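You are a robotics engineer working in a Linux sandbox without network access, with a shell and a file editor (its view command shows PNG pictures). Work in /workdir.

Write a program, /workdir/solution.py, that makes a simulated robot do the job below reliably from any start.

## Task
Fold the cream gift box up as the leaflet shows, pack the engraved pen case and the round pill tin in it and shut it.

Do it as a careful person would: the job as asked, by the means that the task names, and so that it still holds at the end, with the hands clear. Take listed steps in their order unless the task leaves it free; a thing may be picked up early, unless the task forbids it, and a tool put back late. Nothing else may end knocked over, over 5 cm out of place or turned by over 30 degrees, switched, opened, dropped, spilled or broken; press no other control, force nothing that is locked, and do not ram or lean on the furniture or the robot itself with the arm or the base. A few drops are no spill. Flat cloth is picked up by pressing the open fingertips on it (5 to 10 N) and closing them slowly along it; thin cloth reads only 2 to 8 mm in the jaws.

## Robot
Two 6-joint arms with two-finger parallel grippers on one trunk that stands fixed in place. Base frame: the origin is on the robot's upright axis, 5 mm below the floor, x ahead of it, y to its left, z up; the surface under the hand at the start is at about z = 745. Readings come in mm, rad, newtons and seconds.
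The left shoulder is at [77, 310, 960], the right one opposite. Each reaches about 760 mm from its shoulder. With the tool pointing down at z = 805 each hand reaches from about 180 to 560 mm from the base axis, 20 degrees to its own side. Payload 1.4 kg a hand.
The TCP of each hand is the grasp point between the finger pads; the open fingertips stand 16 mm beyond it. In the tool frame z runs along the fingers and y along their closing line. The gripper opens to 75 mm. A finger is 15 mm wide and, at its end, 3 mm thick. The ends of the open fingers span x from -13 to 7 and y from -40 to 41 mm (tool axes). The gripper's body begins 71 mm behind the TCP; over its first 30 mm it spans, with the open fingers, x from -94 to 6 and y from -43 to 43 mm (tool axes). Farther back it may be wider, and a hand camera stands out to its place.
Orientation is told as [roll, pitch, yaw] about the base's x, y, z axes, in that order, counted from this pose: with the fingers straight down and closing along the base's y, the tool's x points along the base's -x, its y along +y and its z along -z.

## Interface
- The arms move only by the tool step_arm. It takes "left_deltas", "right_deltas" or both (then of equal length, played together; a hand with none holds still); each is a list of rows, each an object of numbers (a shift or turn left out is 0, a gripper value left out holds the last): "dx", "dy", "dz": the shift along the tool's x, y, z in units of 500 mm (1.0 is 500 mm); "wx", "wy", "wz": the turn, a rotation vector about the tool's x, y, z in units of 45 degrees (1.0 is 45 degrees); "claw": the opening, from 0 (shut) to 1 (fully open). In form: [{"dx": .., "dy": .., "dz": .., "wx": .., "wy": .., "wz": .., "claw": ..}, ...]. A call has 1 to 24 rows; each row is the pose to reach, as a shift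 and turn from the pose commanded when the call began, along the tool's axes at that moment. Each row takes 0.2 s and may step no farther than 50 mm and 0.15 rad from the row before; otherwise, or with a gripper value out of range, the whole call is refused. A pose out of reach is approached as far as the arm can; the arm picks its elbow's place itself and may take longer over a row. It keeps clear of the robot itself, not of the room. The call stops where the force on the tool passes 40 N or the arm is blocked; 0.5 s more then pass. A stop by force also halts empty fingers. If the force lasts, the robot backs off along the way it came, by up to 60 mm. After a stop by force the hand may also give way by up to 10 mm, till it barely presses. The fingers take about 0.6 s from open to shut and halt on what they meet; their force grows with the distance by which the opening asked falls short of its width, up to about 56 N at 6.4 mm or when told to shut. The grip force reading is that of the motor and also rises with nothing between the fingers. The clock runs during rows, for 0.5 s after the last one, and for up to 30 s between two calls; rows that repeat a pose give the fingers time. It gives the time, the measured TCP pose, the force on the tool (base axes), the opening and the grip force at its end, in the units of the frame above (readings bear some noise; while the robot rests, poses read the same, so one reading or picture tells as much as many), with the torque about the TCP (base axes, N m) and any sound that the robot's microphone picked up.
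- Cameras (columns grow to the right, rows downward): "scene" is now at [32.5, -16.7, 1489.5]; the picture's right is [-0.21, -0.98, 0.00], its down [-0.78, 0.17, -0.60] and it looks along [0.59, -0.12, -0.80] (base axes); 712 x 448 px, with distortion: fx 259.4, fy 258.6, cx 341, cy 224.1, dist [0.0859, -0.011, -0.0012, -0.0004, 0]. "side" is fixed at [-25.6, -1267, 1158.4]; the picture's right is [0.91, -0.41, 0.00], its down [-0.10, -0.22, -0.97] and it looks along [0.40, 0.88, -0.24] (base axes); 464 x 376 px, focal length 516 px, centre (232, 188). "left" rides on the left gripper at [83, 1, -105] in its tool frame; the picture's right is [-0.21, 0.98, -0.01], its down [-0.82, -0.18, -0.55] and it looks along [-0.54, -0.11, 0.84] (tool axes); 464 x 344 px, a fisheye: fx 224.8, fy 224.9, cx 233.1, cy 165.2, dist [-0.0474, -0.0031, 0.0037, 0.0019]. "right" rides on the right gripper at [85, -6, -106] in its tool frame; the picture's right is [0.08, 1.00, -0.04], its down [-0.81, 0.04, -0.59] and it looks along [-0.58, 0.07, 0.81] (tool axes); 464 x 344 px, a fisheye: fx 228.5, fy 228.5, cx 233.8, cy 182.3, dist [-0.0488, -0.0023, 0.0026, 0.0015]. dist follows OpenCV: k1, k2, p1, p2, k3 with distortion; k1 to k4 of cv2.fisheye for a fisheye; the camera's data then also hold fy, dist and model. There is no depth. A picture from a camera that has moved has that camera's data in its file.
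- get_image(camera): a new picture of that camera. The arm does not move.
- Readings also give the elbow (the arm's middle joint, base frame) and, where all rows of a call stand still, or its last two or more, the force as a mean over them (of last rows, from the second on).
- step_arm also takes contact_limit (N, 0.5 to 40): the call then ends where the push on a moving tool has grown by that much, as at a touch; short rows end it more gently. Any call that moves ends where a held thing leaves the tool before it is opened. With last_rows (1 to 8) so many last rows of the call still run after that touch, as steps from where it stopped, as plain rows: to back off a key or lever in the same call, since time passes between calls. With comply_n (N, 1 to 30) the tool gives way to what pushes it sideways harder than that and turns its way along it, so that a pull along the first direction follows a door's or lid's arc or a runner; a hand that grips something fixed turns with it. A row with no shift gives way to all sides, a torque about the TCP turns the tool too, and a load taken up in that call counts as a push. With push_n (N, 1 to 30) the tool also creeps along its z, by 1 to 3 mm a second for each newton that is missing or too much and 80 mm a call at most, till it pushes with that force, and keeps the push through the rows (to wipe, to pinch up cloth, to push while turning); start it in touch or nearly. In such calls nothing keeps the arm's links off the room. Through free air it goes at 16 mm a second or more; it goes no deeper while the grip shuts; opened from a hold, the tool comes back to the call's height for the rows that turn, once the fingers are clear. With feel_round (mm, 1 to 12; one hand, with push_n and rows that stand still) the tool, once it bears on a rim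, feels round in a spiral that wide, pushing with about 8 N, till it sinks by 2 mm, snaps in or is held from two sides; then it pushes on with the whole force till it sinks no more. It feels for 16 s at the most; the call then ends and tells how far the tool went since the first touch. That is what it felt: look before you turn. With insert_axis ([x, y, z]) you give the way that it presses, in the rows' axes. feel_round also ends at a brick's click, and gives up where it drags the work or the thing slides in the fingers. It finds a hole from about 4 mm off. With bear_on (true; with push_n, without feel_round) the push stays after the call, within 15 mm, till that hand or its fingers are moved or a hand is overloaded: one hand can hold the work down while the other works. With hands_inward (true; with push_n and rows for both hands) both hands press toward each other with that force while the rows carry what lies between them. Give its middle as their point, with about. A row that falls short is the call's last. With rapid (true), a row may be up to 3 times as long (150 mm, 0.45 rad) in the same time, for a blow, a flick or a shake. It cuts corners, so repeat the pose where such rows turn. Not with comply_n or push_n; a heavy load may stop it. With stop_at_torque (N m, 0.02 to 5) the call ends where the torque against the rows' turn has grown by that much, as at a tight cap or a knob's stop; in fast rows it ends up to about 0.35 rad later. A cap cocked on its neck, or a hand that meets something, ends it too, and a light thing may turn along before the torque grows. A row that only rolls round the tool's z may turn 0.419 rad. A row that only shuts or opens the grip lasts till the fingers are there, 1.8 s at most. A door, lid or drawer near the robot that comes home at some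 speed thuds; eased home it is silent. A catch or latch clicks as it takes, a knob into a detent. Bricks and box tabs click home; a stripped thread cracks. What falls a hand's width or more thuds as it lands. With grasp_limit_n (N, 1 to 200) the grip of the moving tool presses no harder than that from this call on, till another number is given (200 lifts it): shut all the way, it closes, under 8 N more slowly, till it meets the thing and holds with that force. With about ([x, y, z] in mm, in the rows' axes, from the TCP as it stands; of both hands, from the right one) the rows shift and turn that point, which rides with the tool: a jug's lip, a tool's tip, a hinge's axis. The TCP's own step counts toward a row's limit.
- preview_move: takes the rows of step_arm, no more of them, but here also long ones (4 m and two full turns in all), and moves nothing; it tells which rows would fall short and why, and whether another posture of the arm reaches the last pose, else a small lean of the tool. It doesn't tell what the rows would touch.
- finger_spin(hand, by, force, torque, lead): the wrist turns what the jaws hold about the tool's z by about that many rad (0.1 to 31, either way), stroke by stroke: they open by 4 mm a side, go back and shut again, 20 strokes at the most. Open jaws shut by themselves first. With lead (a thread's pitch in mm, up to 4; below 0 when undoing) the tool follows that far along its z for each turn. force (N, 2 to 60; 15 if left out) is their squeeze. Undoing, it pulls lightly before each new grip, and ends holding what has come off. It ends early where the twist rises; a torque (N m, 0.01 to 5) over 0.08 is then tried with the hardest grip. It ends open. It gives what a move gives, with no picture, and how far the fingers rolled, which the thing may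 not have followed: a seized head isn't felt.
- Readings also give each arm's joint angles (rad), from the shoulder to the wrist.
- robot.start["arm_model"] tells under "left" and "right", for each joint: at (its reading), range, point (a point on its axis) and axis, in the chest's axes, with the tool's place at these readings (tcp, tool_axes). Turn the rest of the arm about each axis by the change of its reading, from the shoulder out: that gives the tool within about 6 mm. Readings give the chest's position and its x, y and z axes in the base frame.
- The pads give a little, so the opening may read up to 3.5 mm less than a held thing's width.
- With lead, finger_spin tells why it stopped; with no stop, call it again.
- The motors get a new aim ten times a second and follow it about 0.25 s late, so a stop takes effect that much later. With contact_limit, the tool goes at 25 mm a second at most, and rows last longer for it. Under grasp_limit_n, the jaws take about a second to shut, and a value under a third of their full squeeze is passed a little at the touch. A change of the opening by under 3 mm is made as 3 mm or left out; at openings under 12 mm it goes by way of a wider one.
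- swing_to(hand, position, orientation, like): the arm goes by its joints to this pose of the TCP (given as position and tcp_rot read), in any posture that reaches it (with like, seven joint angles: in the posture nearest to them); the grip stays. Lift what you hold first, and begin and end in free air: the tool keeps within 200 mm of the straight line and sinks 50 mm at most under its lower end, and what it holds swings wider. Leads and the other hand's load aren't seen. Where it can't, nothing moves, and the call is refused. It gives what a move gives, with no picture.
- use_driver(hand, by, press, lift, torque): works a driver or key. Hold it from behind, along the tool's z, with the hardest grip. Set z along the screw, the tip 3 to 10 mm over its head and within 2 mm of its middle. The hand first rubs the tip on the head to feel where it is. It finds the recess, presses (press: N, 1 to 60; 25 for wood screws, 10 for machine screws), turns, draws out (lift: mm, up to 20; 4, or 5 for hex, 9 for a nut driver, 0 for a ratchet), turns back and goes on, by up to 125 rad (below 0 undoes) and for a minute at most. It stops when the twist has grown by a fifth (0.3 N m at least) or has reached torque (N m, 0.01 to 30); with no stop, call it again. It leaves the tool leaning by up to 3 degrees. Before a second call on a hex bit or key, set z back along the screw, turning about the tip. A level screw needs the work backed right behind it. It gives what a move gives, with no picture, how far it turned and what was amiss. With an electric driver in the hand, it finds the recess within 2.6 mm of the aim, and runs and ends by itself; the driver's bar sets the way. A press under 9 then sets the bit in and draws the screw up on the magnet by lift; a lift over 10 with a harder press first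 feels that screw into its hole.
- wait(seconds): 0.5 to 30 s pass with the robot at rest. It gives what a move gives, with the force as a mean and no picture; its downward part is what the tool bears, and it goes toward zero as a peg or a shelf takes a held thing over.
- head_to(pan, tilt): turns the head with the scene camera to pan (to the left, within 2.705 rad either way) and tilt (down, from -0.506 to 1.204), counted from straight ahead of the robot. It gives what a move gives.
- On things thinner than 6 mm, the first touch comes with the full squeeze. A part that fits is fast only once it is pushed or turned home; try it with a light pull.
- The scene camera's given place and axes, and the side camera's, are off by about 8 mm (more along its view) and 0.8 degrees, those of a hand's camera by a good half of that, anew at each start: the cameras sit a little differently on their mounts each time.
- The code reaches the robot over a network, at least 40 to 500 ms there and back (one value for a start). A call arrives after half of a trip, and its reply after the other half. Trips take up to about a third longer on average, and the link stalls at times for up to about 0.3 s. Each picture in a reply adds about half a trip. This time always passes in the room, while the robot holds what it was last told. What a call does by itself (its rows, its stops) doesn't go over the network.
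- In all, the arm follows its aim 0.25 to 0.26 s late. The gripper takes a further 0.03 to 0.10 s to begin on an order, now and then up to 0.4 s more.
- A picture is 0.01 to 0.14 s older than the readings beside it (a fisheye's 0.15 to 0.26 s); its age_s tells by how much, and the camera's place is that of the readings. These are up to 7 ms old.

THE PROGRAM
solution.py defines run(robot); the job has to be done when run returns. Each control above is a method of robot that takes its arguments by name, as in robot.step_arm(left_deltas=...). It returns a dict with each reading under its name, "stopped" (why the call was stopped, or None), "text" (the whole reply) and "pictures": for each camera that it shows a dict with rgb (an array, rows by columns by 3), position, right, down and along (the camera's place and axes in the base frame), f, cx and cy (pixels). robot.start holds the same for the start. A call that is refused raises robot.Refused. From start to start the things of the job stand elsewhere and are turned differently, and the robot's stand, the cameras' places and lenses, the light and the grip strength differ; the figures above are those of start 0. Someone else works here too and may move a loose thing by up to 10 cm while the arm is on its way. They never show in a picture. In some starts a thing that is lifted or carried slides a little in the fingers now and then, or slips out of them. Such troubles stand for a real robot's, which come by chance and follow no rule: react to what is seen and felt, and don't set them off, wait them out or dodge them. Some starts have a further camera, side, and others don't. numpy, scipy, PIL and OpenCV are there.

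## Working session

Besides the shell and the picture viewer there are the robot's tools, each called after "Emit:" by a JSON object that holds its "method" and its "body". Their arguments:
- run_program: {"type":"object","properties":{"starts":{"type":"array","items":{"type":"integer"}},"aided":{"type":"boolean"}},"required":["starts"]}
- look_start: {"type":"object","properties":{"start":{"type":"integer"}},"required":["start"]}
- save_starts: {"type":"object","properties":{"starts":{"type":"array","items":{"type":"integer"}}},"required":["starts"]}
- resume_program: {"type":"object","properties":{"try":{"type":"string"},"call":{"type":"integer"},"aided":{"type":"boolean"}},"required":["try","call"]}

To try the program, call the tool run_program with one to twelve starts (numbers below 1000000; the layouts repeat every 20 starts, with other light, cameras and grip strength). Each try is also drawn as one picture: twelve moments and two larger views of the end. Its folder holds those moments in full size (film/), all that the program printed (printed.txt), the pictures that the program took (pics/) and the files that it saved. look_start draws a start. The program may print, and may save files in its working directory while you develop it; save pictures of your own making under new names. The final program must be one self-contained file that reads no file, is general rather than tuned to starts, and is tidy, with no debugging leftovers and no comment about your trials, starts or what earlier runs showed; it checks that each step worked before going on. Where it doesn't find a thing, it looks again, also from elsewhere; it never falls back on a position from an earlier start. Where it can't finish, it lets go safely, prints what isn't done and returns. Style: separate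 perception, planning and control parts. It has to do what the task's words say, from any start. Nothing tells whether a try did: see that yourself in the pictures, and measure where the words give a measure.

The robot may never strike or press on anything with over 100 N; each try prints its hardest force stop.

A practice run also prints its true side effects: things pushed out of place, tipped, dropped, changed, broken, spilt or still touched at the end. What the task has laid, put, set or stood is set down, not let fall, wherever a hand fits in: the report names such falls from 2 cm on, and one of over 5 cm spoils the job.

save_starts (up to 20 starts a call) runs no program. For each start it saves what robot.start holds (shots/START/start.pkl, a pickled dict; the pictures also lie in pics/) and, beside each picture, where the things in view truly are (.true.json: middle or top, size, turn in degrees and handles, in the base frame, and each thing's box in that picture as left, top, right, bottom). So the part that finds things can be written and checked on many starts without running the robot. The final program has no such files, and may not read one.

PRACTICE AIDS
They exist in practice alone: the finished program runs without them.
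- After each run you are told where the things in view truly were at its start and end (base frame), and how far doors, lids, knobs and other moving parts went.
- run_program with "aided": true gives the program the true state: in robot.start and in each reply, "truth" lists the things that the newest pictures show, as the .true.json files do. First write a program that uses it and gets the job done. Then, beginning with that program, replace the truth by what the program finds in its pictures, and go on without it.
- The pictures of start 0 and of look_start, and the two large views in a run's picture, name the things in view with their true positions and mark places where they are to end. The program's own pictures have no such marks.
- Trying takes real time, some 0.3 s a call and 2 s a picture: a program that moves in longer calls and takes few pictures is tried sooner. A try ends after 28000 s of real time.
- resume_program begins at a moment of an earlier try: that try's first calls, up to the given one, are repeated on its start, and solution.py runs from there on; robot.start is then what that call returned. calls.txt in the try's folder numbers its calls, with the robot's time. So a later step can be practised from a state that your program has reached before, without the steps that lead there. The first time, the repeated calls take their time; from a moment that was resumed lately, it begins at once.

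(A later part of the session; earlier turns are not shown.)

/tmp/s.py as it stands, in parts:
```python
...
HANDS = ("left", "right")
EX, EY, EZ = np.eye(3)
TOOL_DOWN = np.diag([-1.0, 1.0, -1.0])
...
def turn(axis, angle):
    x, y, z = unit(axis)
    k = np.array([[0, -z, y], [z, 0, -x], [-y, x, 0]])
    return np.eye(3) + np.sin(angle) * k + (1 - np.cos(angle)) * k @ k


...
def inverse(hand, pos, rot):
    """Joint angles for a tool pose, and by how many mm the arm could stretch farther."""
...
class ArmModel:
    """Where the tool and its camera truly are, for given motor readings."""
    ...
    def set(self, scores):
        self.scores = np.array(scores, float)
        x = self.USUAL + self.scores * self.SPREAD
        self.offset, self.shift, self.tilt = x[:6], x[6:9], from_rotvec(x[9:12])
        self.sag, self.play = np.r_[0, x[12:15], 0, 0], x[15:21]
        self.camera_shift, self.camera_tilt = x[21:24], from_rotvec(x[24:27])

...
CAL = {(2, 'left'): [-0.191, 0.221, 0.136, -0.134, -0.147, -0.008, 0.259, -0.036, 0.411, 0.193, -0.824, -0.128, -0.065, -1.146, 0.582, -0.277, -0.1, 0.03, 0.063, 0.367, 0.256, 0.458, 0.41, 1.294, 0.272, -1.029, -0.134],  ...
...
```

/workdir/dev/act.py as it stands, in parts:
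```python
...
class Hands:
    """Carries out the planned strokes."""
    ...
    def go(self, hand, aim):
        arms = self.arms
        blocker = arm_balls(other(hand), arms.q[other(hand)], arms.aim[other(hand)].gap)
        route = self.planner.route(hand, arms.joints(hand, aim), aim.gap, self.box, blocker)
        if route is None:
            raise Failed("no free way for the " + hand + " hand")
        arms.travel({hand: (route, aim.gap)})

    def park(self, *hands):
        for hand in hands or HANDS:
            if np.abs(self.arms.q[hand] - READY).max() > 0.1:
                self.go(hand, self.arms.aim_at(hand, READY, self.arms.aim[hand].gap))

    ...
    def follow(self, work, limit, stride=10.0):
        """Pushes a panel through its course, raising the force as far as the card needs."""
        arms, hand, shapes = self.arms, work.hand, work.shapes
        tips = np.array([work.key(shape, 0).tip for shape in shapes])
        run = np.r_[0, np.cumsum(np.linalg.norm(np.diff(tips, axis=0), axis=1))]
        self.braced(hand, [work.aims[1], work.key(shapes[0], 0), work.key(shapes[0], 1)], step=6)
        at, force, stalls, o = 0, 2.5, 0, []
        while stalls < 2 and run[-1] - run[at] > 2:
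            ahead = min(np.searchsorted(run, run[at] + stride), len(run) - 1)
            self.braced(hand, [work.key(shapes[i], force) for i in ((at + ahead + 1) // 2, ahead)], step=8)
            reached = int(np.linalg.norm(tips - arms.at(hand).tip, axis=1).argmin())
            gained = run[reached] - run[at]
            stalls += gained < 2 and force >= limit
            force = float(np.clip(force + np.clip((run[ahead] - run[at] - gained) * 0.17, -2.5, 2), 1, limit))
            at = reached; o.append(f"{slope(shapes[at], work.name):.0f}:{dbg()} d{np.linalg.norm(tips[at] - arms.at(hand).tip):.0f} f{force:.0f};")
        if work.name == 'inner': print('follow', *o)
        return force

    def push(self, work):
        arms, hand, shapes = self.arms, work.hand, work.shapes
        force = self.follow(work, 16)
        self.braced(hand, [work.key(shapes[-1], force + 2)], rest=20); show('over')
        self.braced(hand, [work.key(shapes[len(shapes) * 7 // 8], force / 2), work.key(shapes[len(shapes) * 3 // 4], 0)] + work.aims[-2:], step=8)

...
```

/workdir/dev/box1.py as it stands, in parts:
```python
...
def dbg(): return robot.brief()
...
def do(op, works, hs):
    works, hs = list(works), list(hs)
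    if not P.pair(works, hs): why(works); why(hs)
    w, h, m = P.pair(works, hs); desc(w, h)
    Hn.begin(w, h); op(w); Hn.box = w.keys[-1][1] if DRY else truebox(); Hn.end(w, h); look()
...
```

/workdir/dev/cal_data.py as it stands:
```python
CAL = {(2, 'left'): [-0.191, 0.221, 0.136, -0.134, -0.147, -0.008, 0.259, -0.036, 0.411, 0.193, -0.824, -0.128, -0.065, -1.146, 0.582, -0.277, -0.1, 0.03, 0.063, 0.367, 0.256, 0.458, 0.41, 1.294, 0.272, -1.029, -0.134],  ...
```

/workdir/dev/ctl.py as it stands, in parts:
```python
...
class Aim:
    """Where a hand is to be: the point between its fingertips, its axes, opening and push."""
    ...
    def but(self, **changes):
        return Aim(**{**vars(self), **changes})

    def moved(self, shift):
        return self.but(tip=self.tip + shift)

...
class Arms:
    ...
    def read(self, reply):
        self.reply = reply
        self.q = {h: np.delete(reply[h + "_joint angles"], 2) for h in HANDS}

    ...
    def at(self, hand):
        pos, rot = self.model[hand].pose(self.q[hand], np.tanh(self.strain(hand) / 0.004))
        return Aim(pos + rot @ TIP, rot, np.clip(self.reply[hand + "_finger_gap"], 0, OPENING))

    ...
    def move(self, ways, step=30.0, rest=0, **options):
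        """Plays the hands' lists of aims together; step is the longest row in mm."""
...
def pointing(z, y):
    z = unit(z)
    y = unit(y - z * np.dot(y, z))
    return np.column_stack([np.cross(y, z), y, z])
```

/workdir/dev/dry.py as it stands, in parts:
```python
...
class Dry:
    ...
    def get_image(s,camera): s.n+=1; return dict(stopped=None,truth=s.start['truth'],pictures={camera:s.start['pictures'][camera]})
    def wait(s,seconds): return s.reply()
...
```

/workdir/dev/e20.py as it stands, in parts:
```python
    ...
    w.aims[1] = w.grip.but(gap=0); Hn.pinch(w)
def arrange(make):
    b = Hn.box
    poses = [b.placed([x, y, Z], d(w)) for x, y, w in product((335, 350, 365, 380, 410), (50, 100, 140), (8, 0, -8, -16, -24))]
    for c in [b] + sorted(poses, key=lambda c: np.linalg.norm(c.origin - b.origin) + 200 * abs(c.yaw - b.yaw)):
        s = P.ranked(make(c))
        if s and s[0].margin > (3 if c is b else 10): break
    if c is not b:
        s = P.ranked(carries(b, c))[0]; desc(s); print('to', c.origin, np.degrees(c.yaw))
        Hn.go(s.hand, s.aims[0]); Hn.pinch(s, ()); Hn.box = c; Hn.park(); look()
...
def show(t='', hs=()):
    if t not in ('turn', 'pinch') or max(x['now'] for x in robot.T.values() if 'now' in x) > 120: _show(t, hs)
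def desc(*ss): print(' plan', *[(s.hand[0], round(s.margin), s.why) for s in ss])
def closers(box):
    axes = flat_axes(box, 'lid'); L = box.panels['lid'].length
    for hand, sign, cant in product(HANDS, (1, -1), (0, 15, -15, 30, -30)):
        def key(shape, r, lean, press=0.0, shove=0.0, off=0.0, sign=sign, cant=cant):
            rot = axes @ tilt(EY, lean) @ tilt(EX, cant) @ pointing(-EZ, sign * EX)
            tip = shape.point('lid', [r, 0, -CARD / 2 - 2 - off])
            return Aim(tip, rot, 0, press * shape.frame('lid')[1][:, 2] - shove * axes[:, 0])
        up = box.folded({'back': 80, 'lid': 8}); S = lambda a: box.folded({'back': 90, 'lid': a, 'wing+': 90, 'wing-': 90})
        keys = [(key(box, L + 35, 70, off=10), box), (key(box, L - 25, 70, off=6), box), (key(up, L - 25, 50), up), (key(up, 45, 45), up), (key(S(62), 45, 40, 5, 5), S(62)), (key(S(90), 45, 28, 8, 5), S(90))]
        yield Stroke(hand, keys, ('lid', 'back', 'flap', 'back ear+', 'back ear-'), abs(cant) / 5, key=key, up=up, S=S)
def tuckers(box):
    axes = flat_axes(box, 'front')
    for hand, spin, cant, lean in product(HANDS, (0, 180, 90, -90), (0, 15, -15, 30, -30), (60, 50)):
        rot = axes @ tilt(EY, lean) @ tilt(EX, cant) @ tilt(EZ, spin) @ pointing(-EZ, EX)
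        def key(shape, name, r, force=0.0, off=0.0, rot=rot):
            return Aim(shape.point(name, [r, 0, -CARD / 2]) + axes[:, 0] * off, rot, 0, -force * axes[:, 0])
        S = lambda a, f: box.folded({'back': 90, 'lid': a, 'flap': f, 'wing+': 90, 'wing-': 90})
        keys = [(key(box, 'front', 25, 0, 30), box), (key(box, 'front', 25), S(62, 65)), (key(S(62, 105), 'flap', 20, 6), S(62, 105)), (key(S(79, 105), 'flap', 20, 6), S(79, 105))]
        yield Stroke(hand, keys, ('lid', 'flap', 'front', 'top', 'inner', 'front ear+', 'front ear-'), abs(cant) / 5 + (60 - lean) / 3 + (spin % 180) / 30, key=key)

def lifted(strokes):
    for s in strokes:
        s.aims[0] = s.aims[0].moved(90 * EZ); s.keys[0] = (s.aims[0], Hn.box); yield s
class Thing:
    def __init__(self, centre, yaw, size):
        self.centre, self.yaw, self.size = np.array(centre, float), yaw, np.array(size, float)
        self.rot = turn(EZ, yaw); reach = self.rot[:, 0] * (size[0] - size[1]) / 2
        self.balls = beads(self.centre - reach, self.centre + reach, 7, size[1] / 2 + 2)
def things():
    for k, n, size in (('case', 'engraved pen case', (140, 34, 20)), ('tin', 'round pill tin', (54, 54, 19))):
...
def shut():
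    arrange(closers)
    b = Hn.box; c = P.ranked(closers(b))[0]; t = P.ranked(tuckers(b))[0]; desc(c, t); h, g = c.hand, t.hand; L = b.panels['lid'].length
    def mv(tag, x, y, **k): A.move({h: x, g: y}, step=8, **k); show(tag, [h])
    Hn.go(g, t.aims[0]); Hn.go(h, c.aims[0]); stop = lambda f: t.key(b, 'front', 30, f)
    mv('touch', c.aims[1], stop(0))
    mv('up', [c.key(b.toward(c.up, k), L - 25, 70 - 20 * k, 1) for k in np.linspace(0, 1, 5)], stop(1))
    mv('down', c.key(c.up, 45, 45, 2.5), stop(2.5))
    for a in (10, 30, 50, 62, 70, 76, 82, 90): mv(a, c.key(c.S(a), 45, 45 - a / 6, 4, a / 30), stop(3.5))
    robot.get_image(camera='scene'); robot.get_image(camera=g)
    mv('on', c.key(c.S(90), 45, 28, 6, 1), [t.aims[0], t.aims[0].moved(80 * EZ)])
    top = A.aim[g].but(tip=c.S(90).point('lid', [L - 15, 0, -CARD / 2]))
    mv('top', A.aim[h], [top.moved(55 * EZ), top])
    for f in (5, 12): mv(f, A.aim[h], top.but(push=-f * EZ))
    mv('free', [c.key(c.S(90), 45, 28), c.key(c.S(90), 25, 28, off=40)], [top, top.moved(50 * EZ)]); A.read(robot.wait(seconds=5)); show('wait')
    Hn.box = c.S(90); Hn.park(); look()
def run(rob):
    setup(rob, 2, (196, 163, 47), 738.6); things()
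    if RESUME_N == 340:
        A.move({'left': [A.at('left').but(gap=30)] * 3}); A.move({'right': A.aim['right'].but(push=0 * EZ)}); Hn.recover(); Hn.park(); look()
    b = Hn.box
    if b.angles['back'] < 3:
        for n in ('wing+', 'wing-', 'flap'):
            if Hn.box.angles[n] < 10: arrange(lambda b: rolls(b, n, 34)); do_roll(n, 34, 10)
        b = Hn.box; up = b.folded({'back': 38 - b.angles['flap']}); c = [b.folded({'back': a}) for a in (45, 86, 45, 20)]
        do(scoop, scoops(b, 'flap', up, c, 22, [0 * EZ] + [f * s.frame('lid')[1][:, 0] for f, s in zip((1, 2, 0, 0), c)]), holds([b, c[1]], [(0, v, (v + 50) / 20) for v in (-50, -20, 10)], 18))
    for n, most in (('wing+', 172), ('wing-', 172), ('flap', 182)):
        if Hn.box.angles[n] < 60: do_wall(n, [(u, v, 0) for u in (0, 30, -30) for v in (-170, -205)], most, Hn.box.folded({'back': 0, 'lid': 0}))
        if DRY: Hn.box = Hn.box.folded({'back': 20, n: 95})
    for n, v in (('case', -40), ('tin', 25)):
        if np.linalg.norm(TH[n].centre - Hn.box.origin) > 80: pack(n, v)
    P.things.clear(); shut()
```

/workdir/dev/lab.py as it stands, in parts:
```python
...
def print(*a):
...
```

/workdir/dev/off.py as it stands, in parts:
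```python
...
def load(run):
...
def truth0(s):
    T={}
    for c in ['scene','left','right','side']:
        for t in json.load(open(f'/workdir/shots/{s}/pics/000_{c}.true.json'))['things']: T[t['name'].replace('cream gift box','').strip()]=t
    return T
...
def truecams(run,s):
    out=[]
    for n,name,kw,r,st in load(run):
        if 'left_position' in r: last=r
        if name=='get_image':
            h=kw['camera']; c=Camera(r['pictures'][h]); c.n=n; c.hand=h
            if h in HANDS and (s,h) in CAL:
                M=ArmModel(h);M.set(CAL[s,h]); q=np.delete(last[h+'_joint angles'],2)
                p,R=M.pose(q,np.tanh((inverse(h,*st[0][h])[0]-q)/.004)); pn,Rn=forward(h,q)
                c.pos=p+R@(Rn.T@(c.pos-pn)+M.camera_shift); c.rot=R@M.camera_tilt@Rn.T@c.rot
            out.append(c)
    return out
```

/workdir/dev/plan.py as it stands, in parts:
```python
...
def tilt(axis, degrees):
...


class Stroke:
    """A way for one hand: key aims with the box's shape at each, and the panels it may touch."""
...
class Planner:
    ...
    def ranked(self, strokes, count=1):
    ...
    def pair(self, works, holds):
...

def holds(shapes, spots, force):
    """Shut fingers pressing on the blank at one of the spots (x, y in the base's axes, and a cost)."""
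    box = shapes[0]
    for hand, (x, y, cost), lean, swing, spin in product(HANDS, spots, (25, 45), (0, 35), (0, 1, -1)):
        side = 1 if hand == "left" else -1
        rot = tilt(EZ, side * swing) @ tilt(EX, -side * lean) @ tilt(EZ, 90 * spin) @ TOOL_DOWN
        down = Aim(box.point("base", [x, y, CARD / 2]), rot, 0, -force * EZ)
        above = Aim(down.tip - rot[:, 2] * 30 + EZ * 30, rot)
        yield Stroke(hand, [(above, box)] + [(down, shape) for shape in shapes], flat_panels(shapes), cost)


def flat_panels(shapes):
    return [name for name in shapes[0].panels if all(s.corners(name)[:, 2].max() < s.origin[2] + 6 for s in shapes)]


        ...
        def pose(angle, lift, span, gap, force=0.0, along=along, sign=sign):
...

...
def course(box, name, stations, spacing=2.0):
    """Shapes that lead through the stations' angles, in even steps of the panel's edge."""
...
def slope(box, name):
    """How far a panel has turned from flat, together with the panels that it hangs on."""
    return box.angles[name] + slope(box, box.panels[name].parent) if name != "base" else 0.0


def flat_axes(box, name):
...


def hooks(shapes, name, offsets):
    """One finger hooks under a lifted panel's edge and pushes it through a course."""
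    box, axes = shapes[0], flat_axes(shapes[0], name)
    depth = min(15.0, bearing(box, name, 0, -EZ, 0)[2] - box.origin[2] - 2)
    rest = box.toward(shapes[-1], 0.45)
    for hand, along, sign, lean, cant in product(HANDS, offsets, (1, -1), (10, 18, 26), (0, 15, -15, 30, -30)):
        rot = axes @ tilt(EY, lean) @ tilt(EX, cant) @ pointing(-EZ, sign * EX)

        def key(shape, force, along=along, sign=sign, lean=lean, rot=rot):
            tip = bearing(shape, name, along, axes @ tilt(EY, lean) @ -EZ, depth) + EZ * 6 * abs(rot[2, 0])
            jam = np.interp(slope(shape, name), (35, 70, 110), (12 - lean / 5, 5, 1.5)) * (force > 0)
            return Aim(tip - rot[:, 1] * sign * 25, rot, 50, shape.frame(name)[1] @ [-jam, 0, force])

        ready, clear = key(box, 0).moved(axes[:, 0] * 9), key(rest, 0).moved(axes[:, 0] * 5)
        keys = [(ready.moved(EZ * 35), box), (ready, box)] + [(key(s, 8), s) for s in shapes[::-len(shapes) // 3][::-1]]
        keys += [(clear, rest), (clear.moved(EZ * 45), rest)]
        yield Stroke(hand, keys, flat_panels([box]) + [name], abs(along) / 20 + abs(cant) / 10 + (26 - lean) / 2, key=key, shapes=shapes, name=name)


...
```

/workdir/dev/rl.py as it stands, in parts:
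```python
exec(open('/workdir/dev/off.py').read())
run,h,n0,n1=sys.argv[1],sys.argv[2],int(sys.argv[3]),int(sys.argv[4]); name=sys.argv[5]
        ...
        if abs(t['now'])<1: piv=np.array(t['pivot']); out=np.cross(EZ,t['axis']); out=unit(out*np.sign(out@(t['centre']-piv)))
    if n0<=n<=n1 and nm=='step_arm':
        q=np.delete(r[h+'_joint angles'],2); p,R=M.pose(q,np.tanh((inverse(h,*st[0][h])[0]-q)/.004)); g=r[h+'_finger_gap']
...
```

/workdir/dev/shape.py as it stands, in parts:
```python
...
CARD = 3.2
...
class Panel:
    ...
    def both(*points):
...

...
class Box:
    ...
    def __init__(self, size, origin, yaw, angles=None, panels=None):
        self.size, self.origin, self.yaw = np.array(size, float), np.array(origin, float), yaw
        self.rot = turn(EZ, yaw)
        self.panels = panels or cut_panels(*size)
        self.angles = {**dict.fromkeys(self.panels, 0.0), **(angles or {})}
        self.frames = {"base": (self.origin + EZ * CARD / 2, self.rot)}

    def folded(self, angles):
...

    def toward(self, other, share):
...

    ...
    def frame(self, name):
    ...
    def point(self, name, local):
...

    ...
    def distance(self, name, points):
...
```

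```bash
cd /workdir; cat > dev/tr.py <<'E'
exec(open('/workdir/dev/off.py').read())
run,n0,n1=sys.argv[1],int(sys.argv[2]),int(sys.argv[3]); names=sys.argv[4:]
M={h:ArmModel(h) for h in HANDS}
for h in HANDS: M[h].set(CAL[2,h])
for n,name,kw,r,st in load(run):
    if n0<=n<=n1 and name=='step_arm':
        T={t['name'].replace('cream gift box','').strip():t for t in r.get('truth') or []}; o=[]
        for h in HANDS:
            q=np.delete(r[h+'_joint angles'],2); p,R=M[h].pose(q,np.tanh((inverse(h,*st[0][h])[0]-q)/.004))
            o+=[h[0],*(p+R@[0,0,16]-[0,0,738.6]).round().astype(int),'p',*st[1][h]['push'].round().astype(int)]
        print(n,*o,'|',*[round(T[k]['now']) for k in names if k in T],'|',*[int(x) for x in T.get('',{}).get('centre',[])[:2]],T.get('',{}).get('yaw'))
E
python3 dev/tr.py 053 459 478 'left lid wing' 'back wall' lid
```

```text
459 l 333 -100 144 p 0 0 0 r 479 -136 49 p 0 0 0 | 16 20 -2 | 365 50 180.0
460 l 348 -129 -1 p 0 0 -22 r 478 -135 48 p 0 0 0 | 16 14 0 | 365 46 -180.0
461 l 379 -124 -1 p 5 0 -22 r 469 -134 9 p -8 0 -1 | 16 16 0 | 365 46 -180.0
462 l 381 -123 -1 p 5 0 -22 r 468 -134 9 p -8 0 -2 | 17 16 0 | 365 46 -180.0
463 l 383 -122 0 p 5 0 -22 r 468 -134 9 p -9 0 -1 | 18 16 0 | 365 46 -180.0
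464 l 387 -121 0 p 6 0 -22 r 468 -133 11 p -10 0 1 | 20 16 0 | 365 46 -180.0
465 l 392 -118 0 p 6 0 -22 r 466 -133 13 p -11 0 2 | 23 16 0 | 365 46 -180.0
466 l 393 -117 0 p 7 0 -22 r 465 -133 16 p -12 0 3 | 29 16 0 | 365 46 -180.0
467 l 394 -117 0 p 7 0 -22 r 463 -133 18 p -13 0 3 | 32 16 0 | 365 46 -180.0
468 l 397 -115 0 p 8 0 -22 r 462 -133 19 p -14 0 3 | 35 16 0 | 365 46 -180.0
469 l 400 -113 0 p 8 0 -22 r 461 -133 20 p -15 0 4 | 36 16 0 | 365 46 -180.0
470 l 405 -109 -1 p 9 0 -22 r 456 -131 22 p -16 0 5 | 40 17 0 | 362 46 180.0
471 l 407 -108 -1 p 9 0 -22 r 452 -131 24 p -17 0 3 | 42 17 0 | 358 47 180.0
472 l 409 -107 0 p 9 0 -22 r 446 -130 25 p -17 0 1 | 45 17 0 | 356 48 179.0
473 l 408 -108 0 p 9 0 -22 r 438 -129 24 p -16 0 -1 | 55 18 0 | 355 49 179.0
474 l 408 -108 0 p 8 0 -22 r 422 -130 17 p -15 0 -5 | 72 18 0 | 354 49 179.0
475 l 365 -133 -1 p 0 0 -22 r 421 -134 5 p 0 0 -14 | 71 15 0 | 354 50 179.0
476 l 364 -133 -1 p 0 0 -22 r 421 -133 5 p -1 0 -16 | 71 15 0 | 354 50 179.0
477 l 363 -132 -1 p 0 0 -22 r 443 -138 82 p 0 0 0 | 40 15 0 | 354 50 178.0
478 l 335 -97 144 p 0 0 0 r 443 -138 82 p 0 0 0 | 40 20 0 | 354 53 178.0
```

```bash
cd /workdir; ls runs/053_start2/film | tr '\n' ' '; sed -n '460p;472p' runs/053_start2/calls.txt | cut -c1-100; python3 - <<'E'
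exec(open('/workdir/dev/off.py').read())
for n,name,kw,r,st in load('053'):
    if n in (460,461,466,470,473,476): print(n,r['left_position'],r['left_ft_force'],st[0]['left'][0].round(),'|',r['right_position'],r['right_ft_force'],st[0]['right'][0].round())
E
python3 dev/tr.py 050 80 104 'left side' | sed -n '1~3p'
```

```text
00_978s.png 01_1011s.png 02_1061s.png 03_1111s.png 04_1160s.png 05_1190s.png 06_1233s.png 07_1301s.png 08_1310s.png 09_1381s.png 10_1391s.png 11_1392s.png 460 1334.6 s step_arm
472 1355.0 s step_arm
460 [344.8, -123.1, 754.5] [-2.4, 1.9, 17.6] [296. -44. 668.] | [479.6, -137.8, 800.1] [-3.4, -0.2, 0.2] [ 479. -134.  796.]
461 [376.1, -116.7, 754.6] [-1.9, 1.7, 15.8] [323. -41. 673.] | [469.9, -136.3, 760.9] [8.4, -2.2, 2.3] [ 441. -133.  754.]
466 [388.7, -110.1, 754.9] [-2.0, 2.4, 13.9] [336. -38. 676.] | [465.8, -135.6, 768.7] [12.6, -1.3, -1.3] [ 426. -126.  777.]
470 [401.0, -102.3, 754.9] [-1.8, 1.2, 14.3] [348. -36. 679.] | [458.2, -134.0, 775.4] [12.6, -2.2, -1.8] [ 413. -121.  786.]
473 [403.5, -101.2, 755.0] [0.3, 0.2, 13.3] [349. -36. 679.] | [439.3, -131.8, 777.0] [12.2, 0.5, -0.8] [ 386. -132.  778.]
476 [360.0, -126.4, 754.5] [-0.8, 0.3, 16.1] [298. -44. 668.] | [421.8, -138.0, 757.1] [3.0, 0.9, 11.6] [ 382. -162.  723.]
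80 l 515 188 162 p 0 0 0 r 373 65 60 p 0 0 0 | 15 | 382 75 -174.0
83 l 495 107 14 p -7 -1 -1 r 379 73 -4 p 4 0 -22 | 16 | 382 76 -173.0
86 l 491 105 20 p -9 -1 2 r 380 73 -2 p 5 1 -22 | 26 | 382 76 -173.0
89 l 486 104 27 p -11 -1 3 r 380 73 -3 p 6 1 -22 | 38 | 382 76 -173.0
92 l 467 98 35 p -13 -1 0 r 380 73 -3 p 7 1 -22 | 66 | 382 76 -173.0
95 l 454 97 35 p -14 -2 -4 r 380 73 -3 p 8 1 -22 | 92 | 382 76 -173.0
98 l 438 97 23 p -1 0 -13 r 379 74 -3 p 0 0 -22 | 138 | 382 76 -173.0
101 l 442 97 19 p 1 0 -16 r 378 74 -3 p -1 0 -22 | 138 | 383 76 -173.0
104 l 462 105 95 p 0 0 0 r 379 74 -3 p 0 0 -22 | 82 | 383 76 -173.0
```

```bash
cd /workdir; python3 - <<'E'
exec(open('/workdir/dev/off.py').read())
M={h:ArmModel(h) for h in HANDS}
for h in HANDS: M[h].set(CAL[2,h])
for run in ('031','033','037','041','044','050','051','053'):
    seg={h:[] for h in HANDS}
    for n,name,kw,r,st in load(run):
        if name!='step_arm': continue
        for h in HANDS:
            a=st[1][h]
            if a['push'][2]<=-6.9 and a['gap'] in (0,75) and a['tip'][2]<745:
                q=np.delete(r[h+'_joint angles'],2); p,R=M[h].pose(q,np.tanh((inverse(h,*st[0][h])[0]-q)/.004)); seg[h].append((n,p+R[:,2]*16,R,np.array(r[h+'_ft_force'])))
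            elif seg[h]:
                s=seg[h]; seg[h]=[]; P=np.array([x[1] for x in s]); ra=max(np.hypot(*x[3][:2])/x[3][2] for x in s)
                if np.ptp(P,axis=0).max()>3 or ra>0.3 or len(s)<3: print(run,h[0],s[0][0],'down in tool',(-s[-1][2][2]).round(2).tolist(),'slid',round(np.linalg.norm(np.ptp(P,axis=0))),'ratio %.2f'%ra)
E
```

```text
033 r 102 down in tool [0.02, -0.71, 0.71] slid 5 ratio 0.21
037 r 114 down in tool [0.01, -0.72, 0.69] slid 7 ratio 0.25
037 l 168 down in tool [-0.01, 0.42, 0.91] slid 1 ratio 0.31
037 r 263 down in tool [-0.0, -0.42, 0.91] slid 3 ratio 0.43
037 r 288 down in tool [0.02, -0.73, 0.69] slid 1 ratio 0.35
037 r 307 down in tool [0.02, -0.74, 0.67] slid 5 ratio 0.36
041 l 371 down in tool [0.41, 0.0, 0.91] slid 4 ratio 0.15
044 r 263 down in tool [0.02, -0.75, 0.66] slid 3 ratio 0.34
050 r 82 down in tool [-0.0, -0.42, 0.91] slid 4 ratio 0.44
050 r 135 down in tool [0.01, -0.72, 0.69] slid 9 ratio 0.24
050 l 196 down in tool [-0.01, -0.0, 1.0] slid 34 ratio 1.15
051 r 287 down in tool [0.0, -0.43, 0.9] slid 4 ratio 0.32
053 r 341 down in tool [-0.0, -0.44, 0.9] slid 0 ratio 16.76
053 l 460 down in tool [0.74, -0.13, 0.66] slid 66 ratio 0.22
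```

```bash
cd /workdir; python3 - <<'E'
s=open('dev/plan.py').read()
old=s[s.index("def holds("):s.index("def flat_panels")]
new='''def holds(shapes, spots, force):
    """Shut fingers pressing on the blank at one of the spots (x, y in the base's axes, and a cost)."""
    box = shapes[0]
    for hand, (x, y, cost), lean, swing in product(HANDS, spots, (20, 30, 42), (0, 30, 60, -30)):
        side = 1 if hand == "left" else -1
        rot = tilt(EZ, side * swing) @ tilt(EX, -side * lean) @ TOOL_DOWN
        down = Aim(box.origin + box.rot @ [x, y, CARD], rot, 0, -force * EZ)
        above = Aim(down.tip - rot[:, 2] * 30 + EZ * 30, rot)
        yield Stroke(hand, [(above, box)] + [(down, shape) for shape in shapes], flat_panels(shapes), cost + (lean > 40) * force / 2)


'''
s=s.replace(old,new).replace('if name != "base" else 0.0','if name != "base" else box.angles[name]')
open('dev/plan.py','w').write(s)
s=open('dev/shape.py').read()
s=s.replace('''        self.frames = {"base": (self.origin + EZ * CARD / 2, self.rot)}''','''        tipped, arm = self.rot @ turn(EX, -np.radians(self.angles["base"])), EY * self.size[1] / 2
        self.frames = {"base": (self.origin + EZ * CARD / 2 + (tipped - self.rot) @ arm, tipped)}''')
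open('dev/shape.py','w').write(s)
s=open('dev/e20.py').read()
old=s[s.index("        if Hn.box.angles[n] < 60: do_wall"):s.index("        if DRY: Hn.box = Hn.box.folded({'back': 20")]
new='''        def both(b):
            b = b.folded({'base': -b.angles['back'], 'lid': 0}); c = course(b, n, [{n: 75}, {n: 130}, {n: most}])
            return list(hooks(c, n, (0, 20, -20))), list(lifted(holds([b, c[-1]], [(u, v, 0) for u in (0, 30, -30) for v in (-170, -205)], 22), b.folded({'base': 0})))
        if Hn.box.angles[n] < 60: arrange(both, True); do(Hn.push, *both(Hn.box))
'''
s=s.replace(old,new).replace("{'back': 20, n: 95}","{'base': 0, 'back': 20, n: 95}").replace("def lifted(strokes):","def lifted(strokes, box):").replace("(s.aims[0], Hn.box); yield s","(s.aims[0], box); yield s")
s=s.replace("def arrange(make):","def arrange(make, two=False):").replace("""        s = P.ranked(make(c))
        if s and s[0].margin > (3 if c is b else 10): break""","""        if c is not b and min(c.distance(n, t[:, :3]).min() - t[0, 3] for n in c.panels for t in P.things.values() or [np.zeros((1, 4))]) < 5: continue
        m = (P.pair(*make(c)) or [0])[-1] if two else max([s.margin for s in P.ranked(make(c))] + [0])
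        if m > (3 if c is b else 10): break""")
open('dev/e20.py','w').write(s)
E
bash dev/mk e20 053 455; time python3 dev/dry.py 2 2>&1 | tail -3; grep -E 'plan|why|^to ' /tmp/dry/out.txt | cut -c1-200
```

```text
dry ok 104 calls 301 s
 plan ('r', 23, 'sent case') ('l', 16, 'reach')
 plan ('l', 25, 'reach')
to [380.   50.  738.6] 0.0
 plan ('r', 18, 'flap') ('l', 25, 'reach')
 plan ('r', 11, 'case') ('l', 25, 'reach')
 plan ('r', 25, 'reach')
 plan ('l', 18, 'top')
 plan ('r', 25, 'reach') ('l', 25, 'reach')
real	0m13.962s
user	0m13.199s
sys	0m0.836s
```

Emit:
{"method": "resume_program", "body": {"try": "053_start2", "call": 455, "aided": true}}

```text
start 2: the program ran to its end; ended at 1697 s after 122 calls; force stops 0; side effects: none; picture: runs/054_start2/film.png
truly, at the start (base frame, mm): cream gift box middle [381.0, 112.0, 740.0], turned -168.0 degrees; engraved pen case middle [459.0, -290.0, 749.0], turned 173.0 degrees; cream gift box inside top [381.0, 110.0, 742.0], turned -168.0 degrees; round pill tin middle [393.0, 386.0, 748.0], turned 4.0 degrees; cream gift box wall top middle [354.0, 241.0, 740.0], turned to -0.0 degrees (shut 90.0, open 0.0); cream gift box front wall middle [360.0, 215.0, 740.0], turned to -0.0 degrees (shut 90.0, open 0.0); cream gift box inner wall middle [349.0, 267.0, 740.0], turned to 0.0 degrees (shut 90.0, open 0.0); cream gift box left front ear middle [478.0, 242.0, 740.0], turned to -0.0 degrees (shut 90.0, open 0.0); cream gift box right front ear middle [240.0, 193.0, 740.0], turned to -0.0 degrees (shut 90.0, open 0.0); cream gift box left side middle [500.0, 136.0, 740.0], turned to 0.0 degrees (shut 90.0, open 0.0); cream gift box right side middle [262.0, 88.0, 740.0], turned to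 0.0 degrees (shut 90.0, open 0.0); cream gift box back wall middle [402.0, 9.0, 740.0], turned to -0.0 degrees (shut 90.0, open 0.0); cream gift box left back ear middle [521.0, 34.0, 740.0], turned to 0.0 degrees (shut 90.0, open 0.0); cream gift box right back ear middle [283.0, -15.0, 740.0], turned to 0.0 degrees (shut 90.0, open 0.0); cream gift box lid flap middle [441.0, -182.0, 740.0], turned to 0.0 degrees (shut 90.0, open 0.0); cream gift box lid middle [422.0, -89.0, 740.0], turned to 0.0 degrees (shut 90.0, open 0.0)
truly, at the end (base frame, mm): cream gift box middle [379.0, 47.0, 740.0], turned 177.0 degrees; engraved pen case middle [375.0, 6.0, 752.0], turned 177.0 degrees; cream gift box inside top [379.0, 45.0, 742.0], turned 177.0 degrees; round pill tin middle [378.0, 70.0, 751.0], turned -3.0 degrees; cream gift box lid flap middle [375.0, -14.0, 938.0], turned to 36.2 degrees (shut 90.0, open 0.0); cream gift box wall top middle [383.0, 125.0, 787.0], turned to 81.5 degrees (shut 90.0, open 0.0); cream gift box lid middle [374.0, -46.0, 851.0], turned to 51.3 degrees (shut 90.0, open 0.0)
truly, parts that move: cream gift box wall top turns from 90 (shut) to 0 (open) degrees: -0 at the start, -0 to 81.5 on the way, 81.5 at the end; cream gift box front wall turns from 90 (shut) to 0 (open) degrees: -0 at the start, -0 to 89.5 on the way, 89.5 at the end; cream gift box inner wall turns from 90 (shut) to 0 (open) degrees: 0 at the start, 0 to 98 on the way, 97.6 at the end; cream gift box left front ear turns from 90 (shut) to 0 (open) degrees: -0 at the start, -0 to -0 on the way, -0 at the end; cream gift box right front ear turns from 90 (shut) to 0 (open) degrees: -0 at the start, -0 to 89.9 on the way, 89.9 at the end; cream gift box left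 side turns from 90 (shut) to 0 (open) degrees: 0 at the start, 0 to 88.8 on the way, 88.7 at the end; cream gift box right side turns from 90 (shut) to 0 (open) degrees: 0 at the start, 0 to 88.8 on the way, 88.7 at the end; cream gift box back wall turns from 90 (shut) to 0 (open) degrees: -0 at the start, -0.1 to 91.2 on the way, 68.9 at the end
```

```bash
cd /workdir; bash dev/out | cut -c1-180 | grep -v plan
```

```text
== 054_start2
over #477 
look #484 wing+=45 back=23 box=(366,49,740,-1,0)
to [380 50 738.6] 0.0
look #494 box=(381,51,740,0,0)
over #502 
look #508 
over #525 
look #531 flap=44 box=(379,50,740,-3,0)
grip #534 | r e[-0.4 0.4 -3.2] f[-0.7 -0 2 ] g34.0/24
over #535 | r e[-0.5 -0.6 -3.4] f[-0.5 -0.8 2.2] g34.0/24
down #536 | r e[-3.5 1.3 -2.5] f[-0.5 -1.4 3.5] g34.0/24
look #540 
grip #543 | l e[-1 0 -2.4] f[-0.2 -0.4 1.5] g51.0/24
over #544 | l e[1.4 -0.6 -1.3] f[0.1 -0.1 -1.4] g51.0/23
down #545 | l e[-0.8 -1.1 -1.4] f[-0.1 0.4 0.6] g51.0/24
look #548 
touch #553 | r e[-1.4 -0.9 -1.8] f[0.6 0.8 -0.3] g0.0/43
up #555 lid=8 back=80 box=(379,48,740,-3,0) | r e[-0.9 0.4 1.6] f[0.5 1.4 -0.2] g0.0/44
down #556 back=83 | r e[-2.6 3.2 0.2] f[-0.3 0.4 0.3] g0.0/43
10 #557 lid=12 back=91 box=(378,46,740,-3,0) | r e[-5 1.6 -0.8] f[1.1 3.8 -0.5] g0.0/44
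30 #558 lid=27 | r e[-4.5 -1.2 -2 ] f[1.4 5.7 -2.4] g0.0/43
50 #559 lid=48 | r e[-4.9 -0.8 -2.9] f[1.1 4.8 -3 ] g0.0/44
62 #560 lid=51 wing+=41 be+=95 be-=95 | r e[-5.1 -4.2 2.1] f[3.3 10 -7.7] g0.0/43
70 #561 lid=57 wing+=31 be+=101 be-=101 | r e[-5.2 -4.6 3.5] f[2.7 8.8 -7.4] g0.0/43
76 #562 lid=65 wing+=19 be+=104 be-=104 | r e[-4.9 -3 2.4] f[2.8 8.6 -8.1] g0.0/43
82 #563 lid=70 wing+=13 wing-=13 | r e[-5.8 -2.8 3 ] f[2.2 6.9 -6.9] g0.0/43
90 #564 lid=74 wing-=7 be+=107 be-=107 | r e[-5.3 -2.9 6.1] f[3 8.7 -9.5] g0.0/43
on #567 lid=78 wing+=3 wing-=3 be+=104 be-=105 | r e[-4.3 -2.8 3.2] f[2.4 5 -9.4] g0.0/43
top #568 flap=40 lid=85 wing-=-10 be+=101 be-=101 | r e[-4.6 -1.8 -2 ] f[1.5 2.5 -6.2] g0.0/43
5 #569 flap=29 be+=98 be-=98 | r e[-4.4 -1.9 -2.1] f[1.5 2.5 -6.1] g0.0/43
12 #570 flap=17 lid=87 wing-=-13 | r e[-4.5 -1.7 -3 ] f[1.3 2 -5.5] g0.0/44
free #571 flap=33 lid=76 wing+=1 wing-=-3 back=83 be+=89 be-=90 | r e[0.6 -3.3 -2.6] f[0.4 1.2 -0.7] g0.0/44
wait #572 
look #577 flap=36 lid=51 back=69
```

```bash
cd /workdir; python3 dev/tr.py 054 511 526 'lid flap' 'back wall' | sed -n '1~2p;14p';  python3 dev/tr.py 054 497 501 'right lid wing' 'back wall'
```

```text
511 l 338 -117 151 p 0 0 0 r 341 -255 47 p 0 0 0 | 18 23 | 378 43 177.0
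513 l 337 -122 -4 p 0 -4 -22 r 340 -239 16 p 0 7 -1 | 20 23 | 378 43 177.0
515 l 337 -122 -4 p 0 -3 -22 r 340 -231 28 p 0 5 -4 | 42 23 | 378 43 177.0
517 l 337 -121 -4 p 0 -3 -22 r 340 -227 32 p 0 5 -3 | 52 23 | 378 43 177.0
519 l 337 -122 -4 p 0 -3 -22 r 342 -217 36 p 0 5 -3 | 69 23 | 378 43 177.0
521 l 337 -122 -4 p 0 -3 -22 r 341 -208 31 p 0 5 -5 | 87 23 | 378 43 177.0
523 l 337 -122 -4 p 0 -2 -22 r 338 -208 15 p 0 4 -8 | 69 23 | 378 43 177.0
524 l 337 -120 -5 p 0 1 -22 r 336 -208 7 p 0 -1 -8 | 66 23 | 378 43 177.0
525 l 337 -120 -5 p 0 1 -22 r 337 -208 7 p 0 -2 -9 | 66 23 | 378 43 177.0
497 l 268 -153 45 p 0 0 0 r 416 -166 149 p 0 0 0 | 19 23 | 379 48 177.0
498 l 268 -153 45 p 0 0 0 r 409 -156 -2 p 0 0 -22 | 19 23 | 378 43 177.0
499 l 328 -134 16 p 10 0 -2 r 406 -156 -2 p -5 0 -22 | 15 23 | 378 43 177.0
500 l 331 -131 18 p 10 0 -4 r 406 -157 -2 p -5 0 -22 | 15 23 | 378 43 177.0
501 l 330 -155 8 p -1 0 -1 r 409 -156 -1 p 1 0 -22 | 15 23 | 378 43 177.0
```

```bash
cd /workdir; python3 - <<'E'
s=open('dev/plan.py').read()
s=s.replace("depth = min(15.0, bearing","depth = min(box.panels[name].length / 4, bearing").replace("(35, 70, 110), (12 - lean / 5, 5, 1.5)","(35, 55, 75), (12 - lean / 5, 4, 0)")
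open('dev/plan.py','w').write(s)
s=open('dev/act.py').read()
s=s.replace("            reached = int(np.linalg.norm(tips - arms.at(hand).tip, axis=1).argmin())\n","""            passed = ((arms.at(hand).tip - tips) * np.gradient(tips, axis=0)).sum(1) > 0
            reached = next((i for i in range(max(at - 4, 0), len(run)) if not passed[i]), len(run) - 1)
""").replace("if work.name == 'inner': print","print").replace("""f"{slope(shapes[at], work.name):.0f}:{dbg()} d""","""f"{slope(shapes[at], work.name):.0f}:{robot.T[work.name]['now']:.0f} d""")
open('dev/act.py','w').write(s)
s=open('dev/e20.py').read()
old=s[s.index("def lifted"):s.index("class Thing")]
new='''def lifted(strokes, box):
    for s in strokes:
        flat = box.folded({'back': 0, 'lid': 0}); o, R = flat.frame('lid'); spot = (s.aims[1].tip - o) @ R
        s.way = [Aim(box.toward(flat, k).point('lid', spot), s.aims[1].rot) for k in (0, 0.33, 0.66)]
        s.aims[0] = s.way[0].moved(35 * EZ); s.keys[0] = (s.aims[0], box); yield s
def begin(self, work, hold):
    self.hold = hold; self.go(hold.hand, hold.aims[0])
    self.arms.move({hold.hand: hold.way + [hold.aims[1].but(push=-EZ), hold.aims[1]]}, step=10); show('held'); self.box = hold.keys[1][1]
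    self.go(work.hand, work.aims[0])
def end(self, work, hold):
    self.box = self.box.folded({'base': -self.box.angles['back']}); self.park(work.hand)
    self.arms.move({hold.hand: [hold.aims[1].but(push=-EZ)] + hold.way[::-1] + [hold.aims[0]]}, step=15)
    self.hold = None; self.box = self.box.folded({'base': 0}); self.park(hold.hand)
Hands.begin, Hands.end = begin, end
'''
open('dev/e20.py','w').write(s.replace(old,new))
E
bash dev/mk e20 053 455; python3 dev/dry.py 2 2>&1 | tail -3
```

```text
dry ok 104 calls 298 s
```

Emit:
{"method": "resume_program", "body": {"try": "053_start2", "call": 455, "aided": true}}

```text
start 2: the program ran to its end; ended at 1679 s after 118 calls; force stops 0; side effects: none; picture: runs/055_start2/film.png
truly, at the start (base frame, mm): cream gift box middle [381.0, 112.0, 740.0], turned -168.0 degrees; engraved pen case middle [459.0, -290.0, 749.0], turned 173.0 degrees; cream gift box inside top [381.0, 110.0, 742.0], turned -168.0 degrees; round pill tin middle [393.0, 386.0, 748.0], turned 4.0 degrees; cream gift box wall top middle [354.0, 241.0, 740.0], turned to -0.0 degrees (shut 90.0, open 0.0); cream gift box front wall middle [360.0, 215.0, 740.0], turned to -0.0 degrees (shut 90.0, open 0.0); cream gift box inner wall middle [349.0, 267.0, 740.0], turned to 0.0 degrees (shut 90.0, open 0.0); cream gift box left front ear middle [478.0, 242.0, 740.0], turned to -0.0 degrees (shut 90.0, open 0.0); cream gift box right front ear middle [240.0, 193.0, 740.0], turned to -0.0 degrees (shut 90.0, open 0.0); cream gift box left side middle [500.0, 136.0, 740.0], turned to 0.0 degrees (shut 90.0, open 0.0); cream gift box right side middle [262.0, 88.0, 740.0], turned to 0.0 degrees (shut 90.0, open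 0.0); cream gift box back wall middle [402.0, 9.0, 740.0], turned to -0.0 degrees (shut 90.0, open 0.0); cream gift box left back ear middle [521.0, 34.0, 740.0], turned to 0.0 degrees (shut 90.0, open 0.0); cream gift box right back ear middle [283.0, -15.0, 740.0], turned to 0.0 degrees (shut 90.0, open 0.0); cream gift box lid flap middle [441.0, -182.0, 740.0], turned to 0.0 degrees (shut 90.0, open 0.0); cream gift box lid middle [422.0, -89.0, 740.0], turned to 0.0 degrees (shut 90.0, open 0.0)
truly, at the end (base frame, mm): cream gift box middle [363.0, 43.0, 740.0], turned -178.0 degrees; engraved pen case middle [364.0, 4.0, 752.0], turned -178.0 degrees; cream gift box inside top [363.0, 42.0, 742.0], turned -178.0 degrees; round pill tin middle [361.0, 66.0, 751.0], turned 2.0 degrees; cream gift box wall top middle [361.0, 122.0, 787.0], turned to 82.7 degrees (shut 90.0, open 0.0)
truly, parts that move: cream gift box wall top turns from 90 (shut) to 0 (open) degrees: -0 at the start, -0 to 82.7 on the way, 82.7 at the end; cream gift box front wall turns from 90 (shut) to 0 (open) degrees: -0 at the start, -0 to 89.8 on the way, 89.4 at the end; cream gift box inner wall turns from 90 (shut) to 0 (open) degrees: 0 at the start, 0 to 97.6 on the way, 96.3 at the end; cream gift box left front ear turns from 90 (shut) to 0 (open) degrees: -0 at the start, -0 to -0 on the way, -0 at the end; cream gift box right front ear turns from 90 (shut) to 0 (open) degrees: -0 at the start, -0 to -0 on the way, -0 at the end; cream gift box left side turns from 90 (shut) to 0 (open) degrees: 0 at the start, 0 to 89.4 on the way, 89.4 at the end; cream gift box right side turns from 90 (shut) to 0 (open) degrees: 0 at the start, 0 to 89.4 on the way, 89.4 at the end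; cream gift box back wall turns from 90 (shut) to 0 (open) degrees: -0 at the start, -0 to 90.6 on the way, 74.2 at the end
```

```bash
cd /workdir; bash dev/out | cut -c1-400 | grep -vE 'plan|grip #|down #|over #.*g[35]'
```

```text
== 055_start2
held #458 flap=18 wing+=16 top=81 wing-=19 front=89 inner=98 fe+=90 fe-=90 side+=89 side-=89 back=21 be+=89 be-=90 box=(365,44,769,0,21)
follow 16:17 d4 f4; 16:18 d3 f6; 19:22 d3 f8; 22:25 d3 f9; 24:27 d4 f11; 30:32 d5 f12; 35:37 d4 f13; 40:42 d5 f14; 48:48 d5 f15; 67:65 d8 f15; 88:82 d11 f15; 148:140 d8 f12; 172:172 d7 f12;
over #475 wing+=172
look #482 wing+=102 box=(363,48,740,1,0)
held #485 box=(363,41,771,1,22)
follow 35:37 d4 f2; 40:39 d4 f4; 43:40 d5 f5; 46:41 d5 f7; 51:46 d5 f8; 56:52 d6 f9; 75:72 d5 f9; 104:102 d5 f8; 138:133 d5 f7; 172:167 d5 f6;
over #499 wing-=172
look #506 wing-=101 back=23 box=(363,47,740,1,0)
held #509 box=(363,40,772,1,23)
follow 31:32 d3 f3; 42:42 d3 f3; 56:54 d3 f4; 70:66 d3 f4; 80:76 d3 f5; 99:92 d3 f5; 122:115 d2 f5; 148:142 d3 f5; 179:172 d3 f4;
over #521 flap=172
look #527 flap=101 box=(363,47,740,2,0)
look #536 
look #544 
touch #549 | r e[-1.9 0.4 -1.5] f[0.3 -0.2 0.3] g0.0/43
up #551 lid=8 back=81 box=(363,43,740,2,0) | r e[-0.5 1.9 1 ] f[-0.3 -0 0.2] g0.0/43
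10 #553 lid=13 back=91 | r e[-3.3 3.2 -0 ] f[0.4 3.4 -1.3] g0.0/43
30 #554 lid=28 | r e[-4 -0 -1.6] f[1.1 4.6 -1.6] g0.0/43
50 #555 lid=49 | r e[-4.6 0.6 -2.9] f[0.8 3.8 -2.4] g0.0/43
62 #556 lid=62 | r e[-4.2 0.3 -3.4] f[0.9 4 -3.1] g0.0/43
70 #557 lid=70 | r e[-4.7 0.3 -4.3] f[0.3 2.5 -2.1] g0.0/43
76 #558 lid=77 | r e[-4.9 0.4 -4.9] f[0.9 3 -2.6] g0.0/43
82 #559 lid=82 | r e[-4.6 -0.1 -4.3] f[0.1 1.7 -1.6] g0.0/43
90 #560 lid=88 | r e[-5 0.2 -3 ] f[0.7 2.4 -2.6] g0.0/43
on #563 lid=92 | r e[-5.9 0.7 -6.4] f[0.2 -0.7 -2.7] g0.0/43
top #564 | r e[-5.8 0.6 -6.5] f[0.2 -0.7 -2.6] g0.0/43
5 #565 | r e[-5.8 0.6 -6.5] f[0.2 -0.7 -2.6] g0.0/44
12 #566 top=83 inner=96 | r e[-5.8 0.6 -6.5] f[0.2 -0.7 -2.6] g0.0/43
free #567 lid=75 back=85 | r e[1.5 -1.4 -2.3] f[-0.3 0 0.2] g0.0/44
wait #568 
look #573 lid=57 back=74 be-=88
```

```bash
cd /workdir; python3 - <<'E'
s=open('dev/e20.py').read()
s=s.replace("(('wing+', 172), ('wing-', 172), ('flap', 182))","(('wing+', 158), ('wing-', 152), ('flap', 112))")
old=s[s.index("def closers"):s.index("def tuckers")]
new='''def closers(box):
    axes = flat_axes(box, 'lid'); L = box.panels['lid'].length
    for hand, sign, cant in product(HANDS, (1, -1), (0, 15, -15)):
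        def key(shape, r, lean=None, press=0.0, shove=0.0, off=0.0, gap=0.0, sign=sign, cant=cant):
            tip = shape.point('lid', [r, 0, -CARD / 2 - 1 - off])
            if lean is None:
                heel = (shape.point('back', [box.size[2] - 10, 0, -CARD / 2]) - tip) @ axes
                lean, gap = min(np.degrees(np.arctan2(-heel[2], heel[0])), 45), np.linalg.norm(heel)
            rot = axes @ tilt(EY, lean) @ tilt(EX, cant) @ pointing(-EZ, sign * EX)
            return Aim(tip + rot[:, 1] * sign * gap / 2, rot, gap, press * shape.frame('lid')[1][:, 2] - shove * axes[:, 0])
        up = box.folded({'back': 80, 'lid': 8}); S = lambda a: box.folded({'back': 90, 'lid': a, 'wing+': 90, 'wing-': 90})
        keys = [(key(box, L + 35, 70, off=10), box), (key(box, L - 25, 70, off=6), box), (key(up, L - 25, 50), up), (key(up, 55), up), (key(S(66), 55, None, 3, 7), S(66)), (key(S(90), 55, None, 8, 5), S(90))]
        yield Stroke(hand, keys, ('lid', 'back', 'flap', 'back ear+', 'back ear-'), abs(cant) / 3, key=key, up=up, S=S)
'''
s=s.replace(old,new)
old=s[s.index("    mv('down', c.key"):s.index("    Hn.box = c.S(90)")]
new='''    mv('down', c.key(c.up, 55, None, 2), stop(2))
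    mv('over', [c.key(c.S(a), 55, None, 3.5, 0.5) for a in (10, 25, 40, 55, 66)], [stop(f) for f in (3.5, 3.5, 3, 2.5, 1.5)])
    F = lambda a, f: c.S(a).folded({'flap': f}); f0 = b.angles['flap']
    mv('leave', c.key(c.S(66), 55, None, 3.2, -1.2), [t.key(b, 'front', 30, 0, 35), t.key(F(66, f0), 'flap', 23, 0, 35), t.key(F(66, f0), 'flap', 23, 0, 3)])
    for a, f, k in ((66, 75, 2), (66, 90, 5), (67, 105, 7), (72, 107, 7), (76, 107, 7), (79, 105, 7)):
        mv((a, f), c.key(c.S(a), 55, None, 3.2, k - 1), t.key(F(a, f), 'flap', 23, k))
    mv('off', c.key(c.S(82), 55, None, 5, 0), t.key(F(79, 100), 'flap', 20, 0, 25))
    robot.get_image(camera='scene'); robot.get_image(camera=g)
    mv('on', c.key(c.S(90), 55, None, 8, 0), A.aim[g].moved(40 * EZ))
    top = A.aim[g].but(tip=c.S(90).point('lid', [L - 15, 0, -CARD / 2]))
    mv('top', A.aim[h], [top.moved(40 * EZ), top])
    for f in (4, 8): mv(f, A.aim[h], top.but(push=-f * EZ))
    mv('free', [c.key(c.S(90), 55), c.key(c.S(90), 50).moved(40 * EZ)], [top, top.moved(50 * EZ)]); A.read(robot.wait(seconds=5)); show('wait'); A.read(robot.wait(seconds=30)); show('wait')
'''
s=s.replace(old,new).replace("show(tag, [h])","show(tag, [h, g] if isinstance(tag, tuple) else [])")
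open('dev/e20.py','w').write(s)
s=open('dev/act.py').read()
open('dev/act.py','w').write(s.replace("force + 2)], rest=20","force)], rest=12"))
E
bash dev/mk e20 053 455; python3 dev/dry.py 2 2>&1 | tail -3
```

```text
dry ok 106 calls 285 s
```

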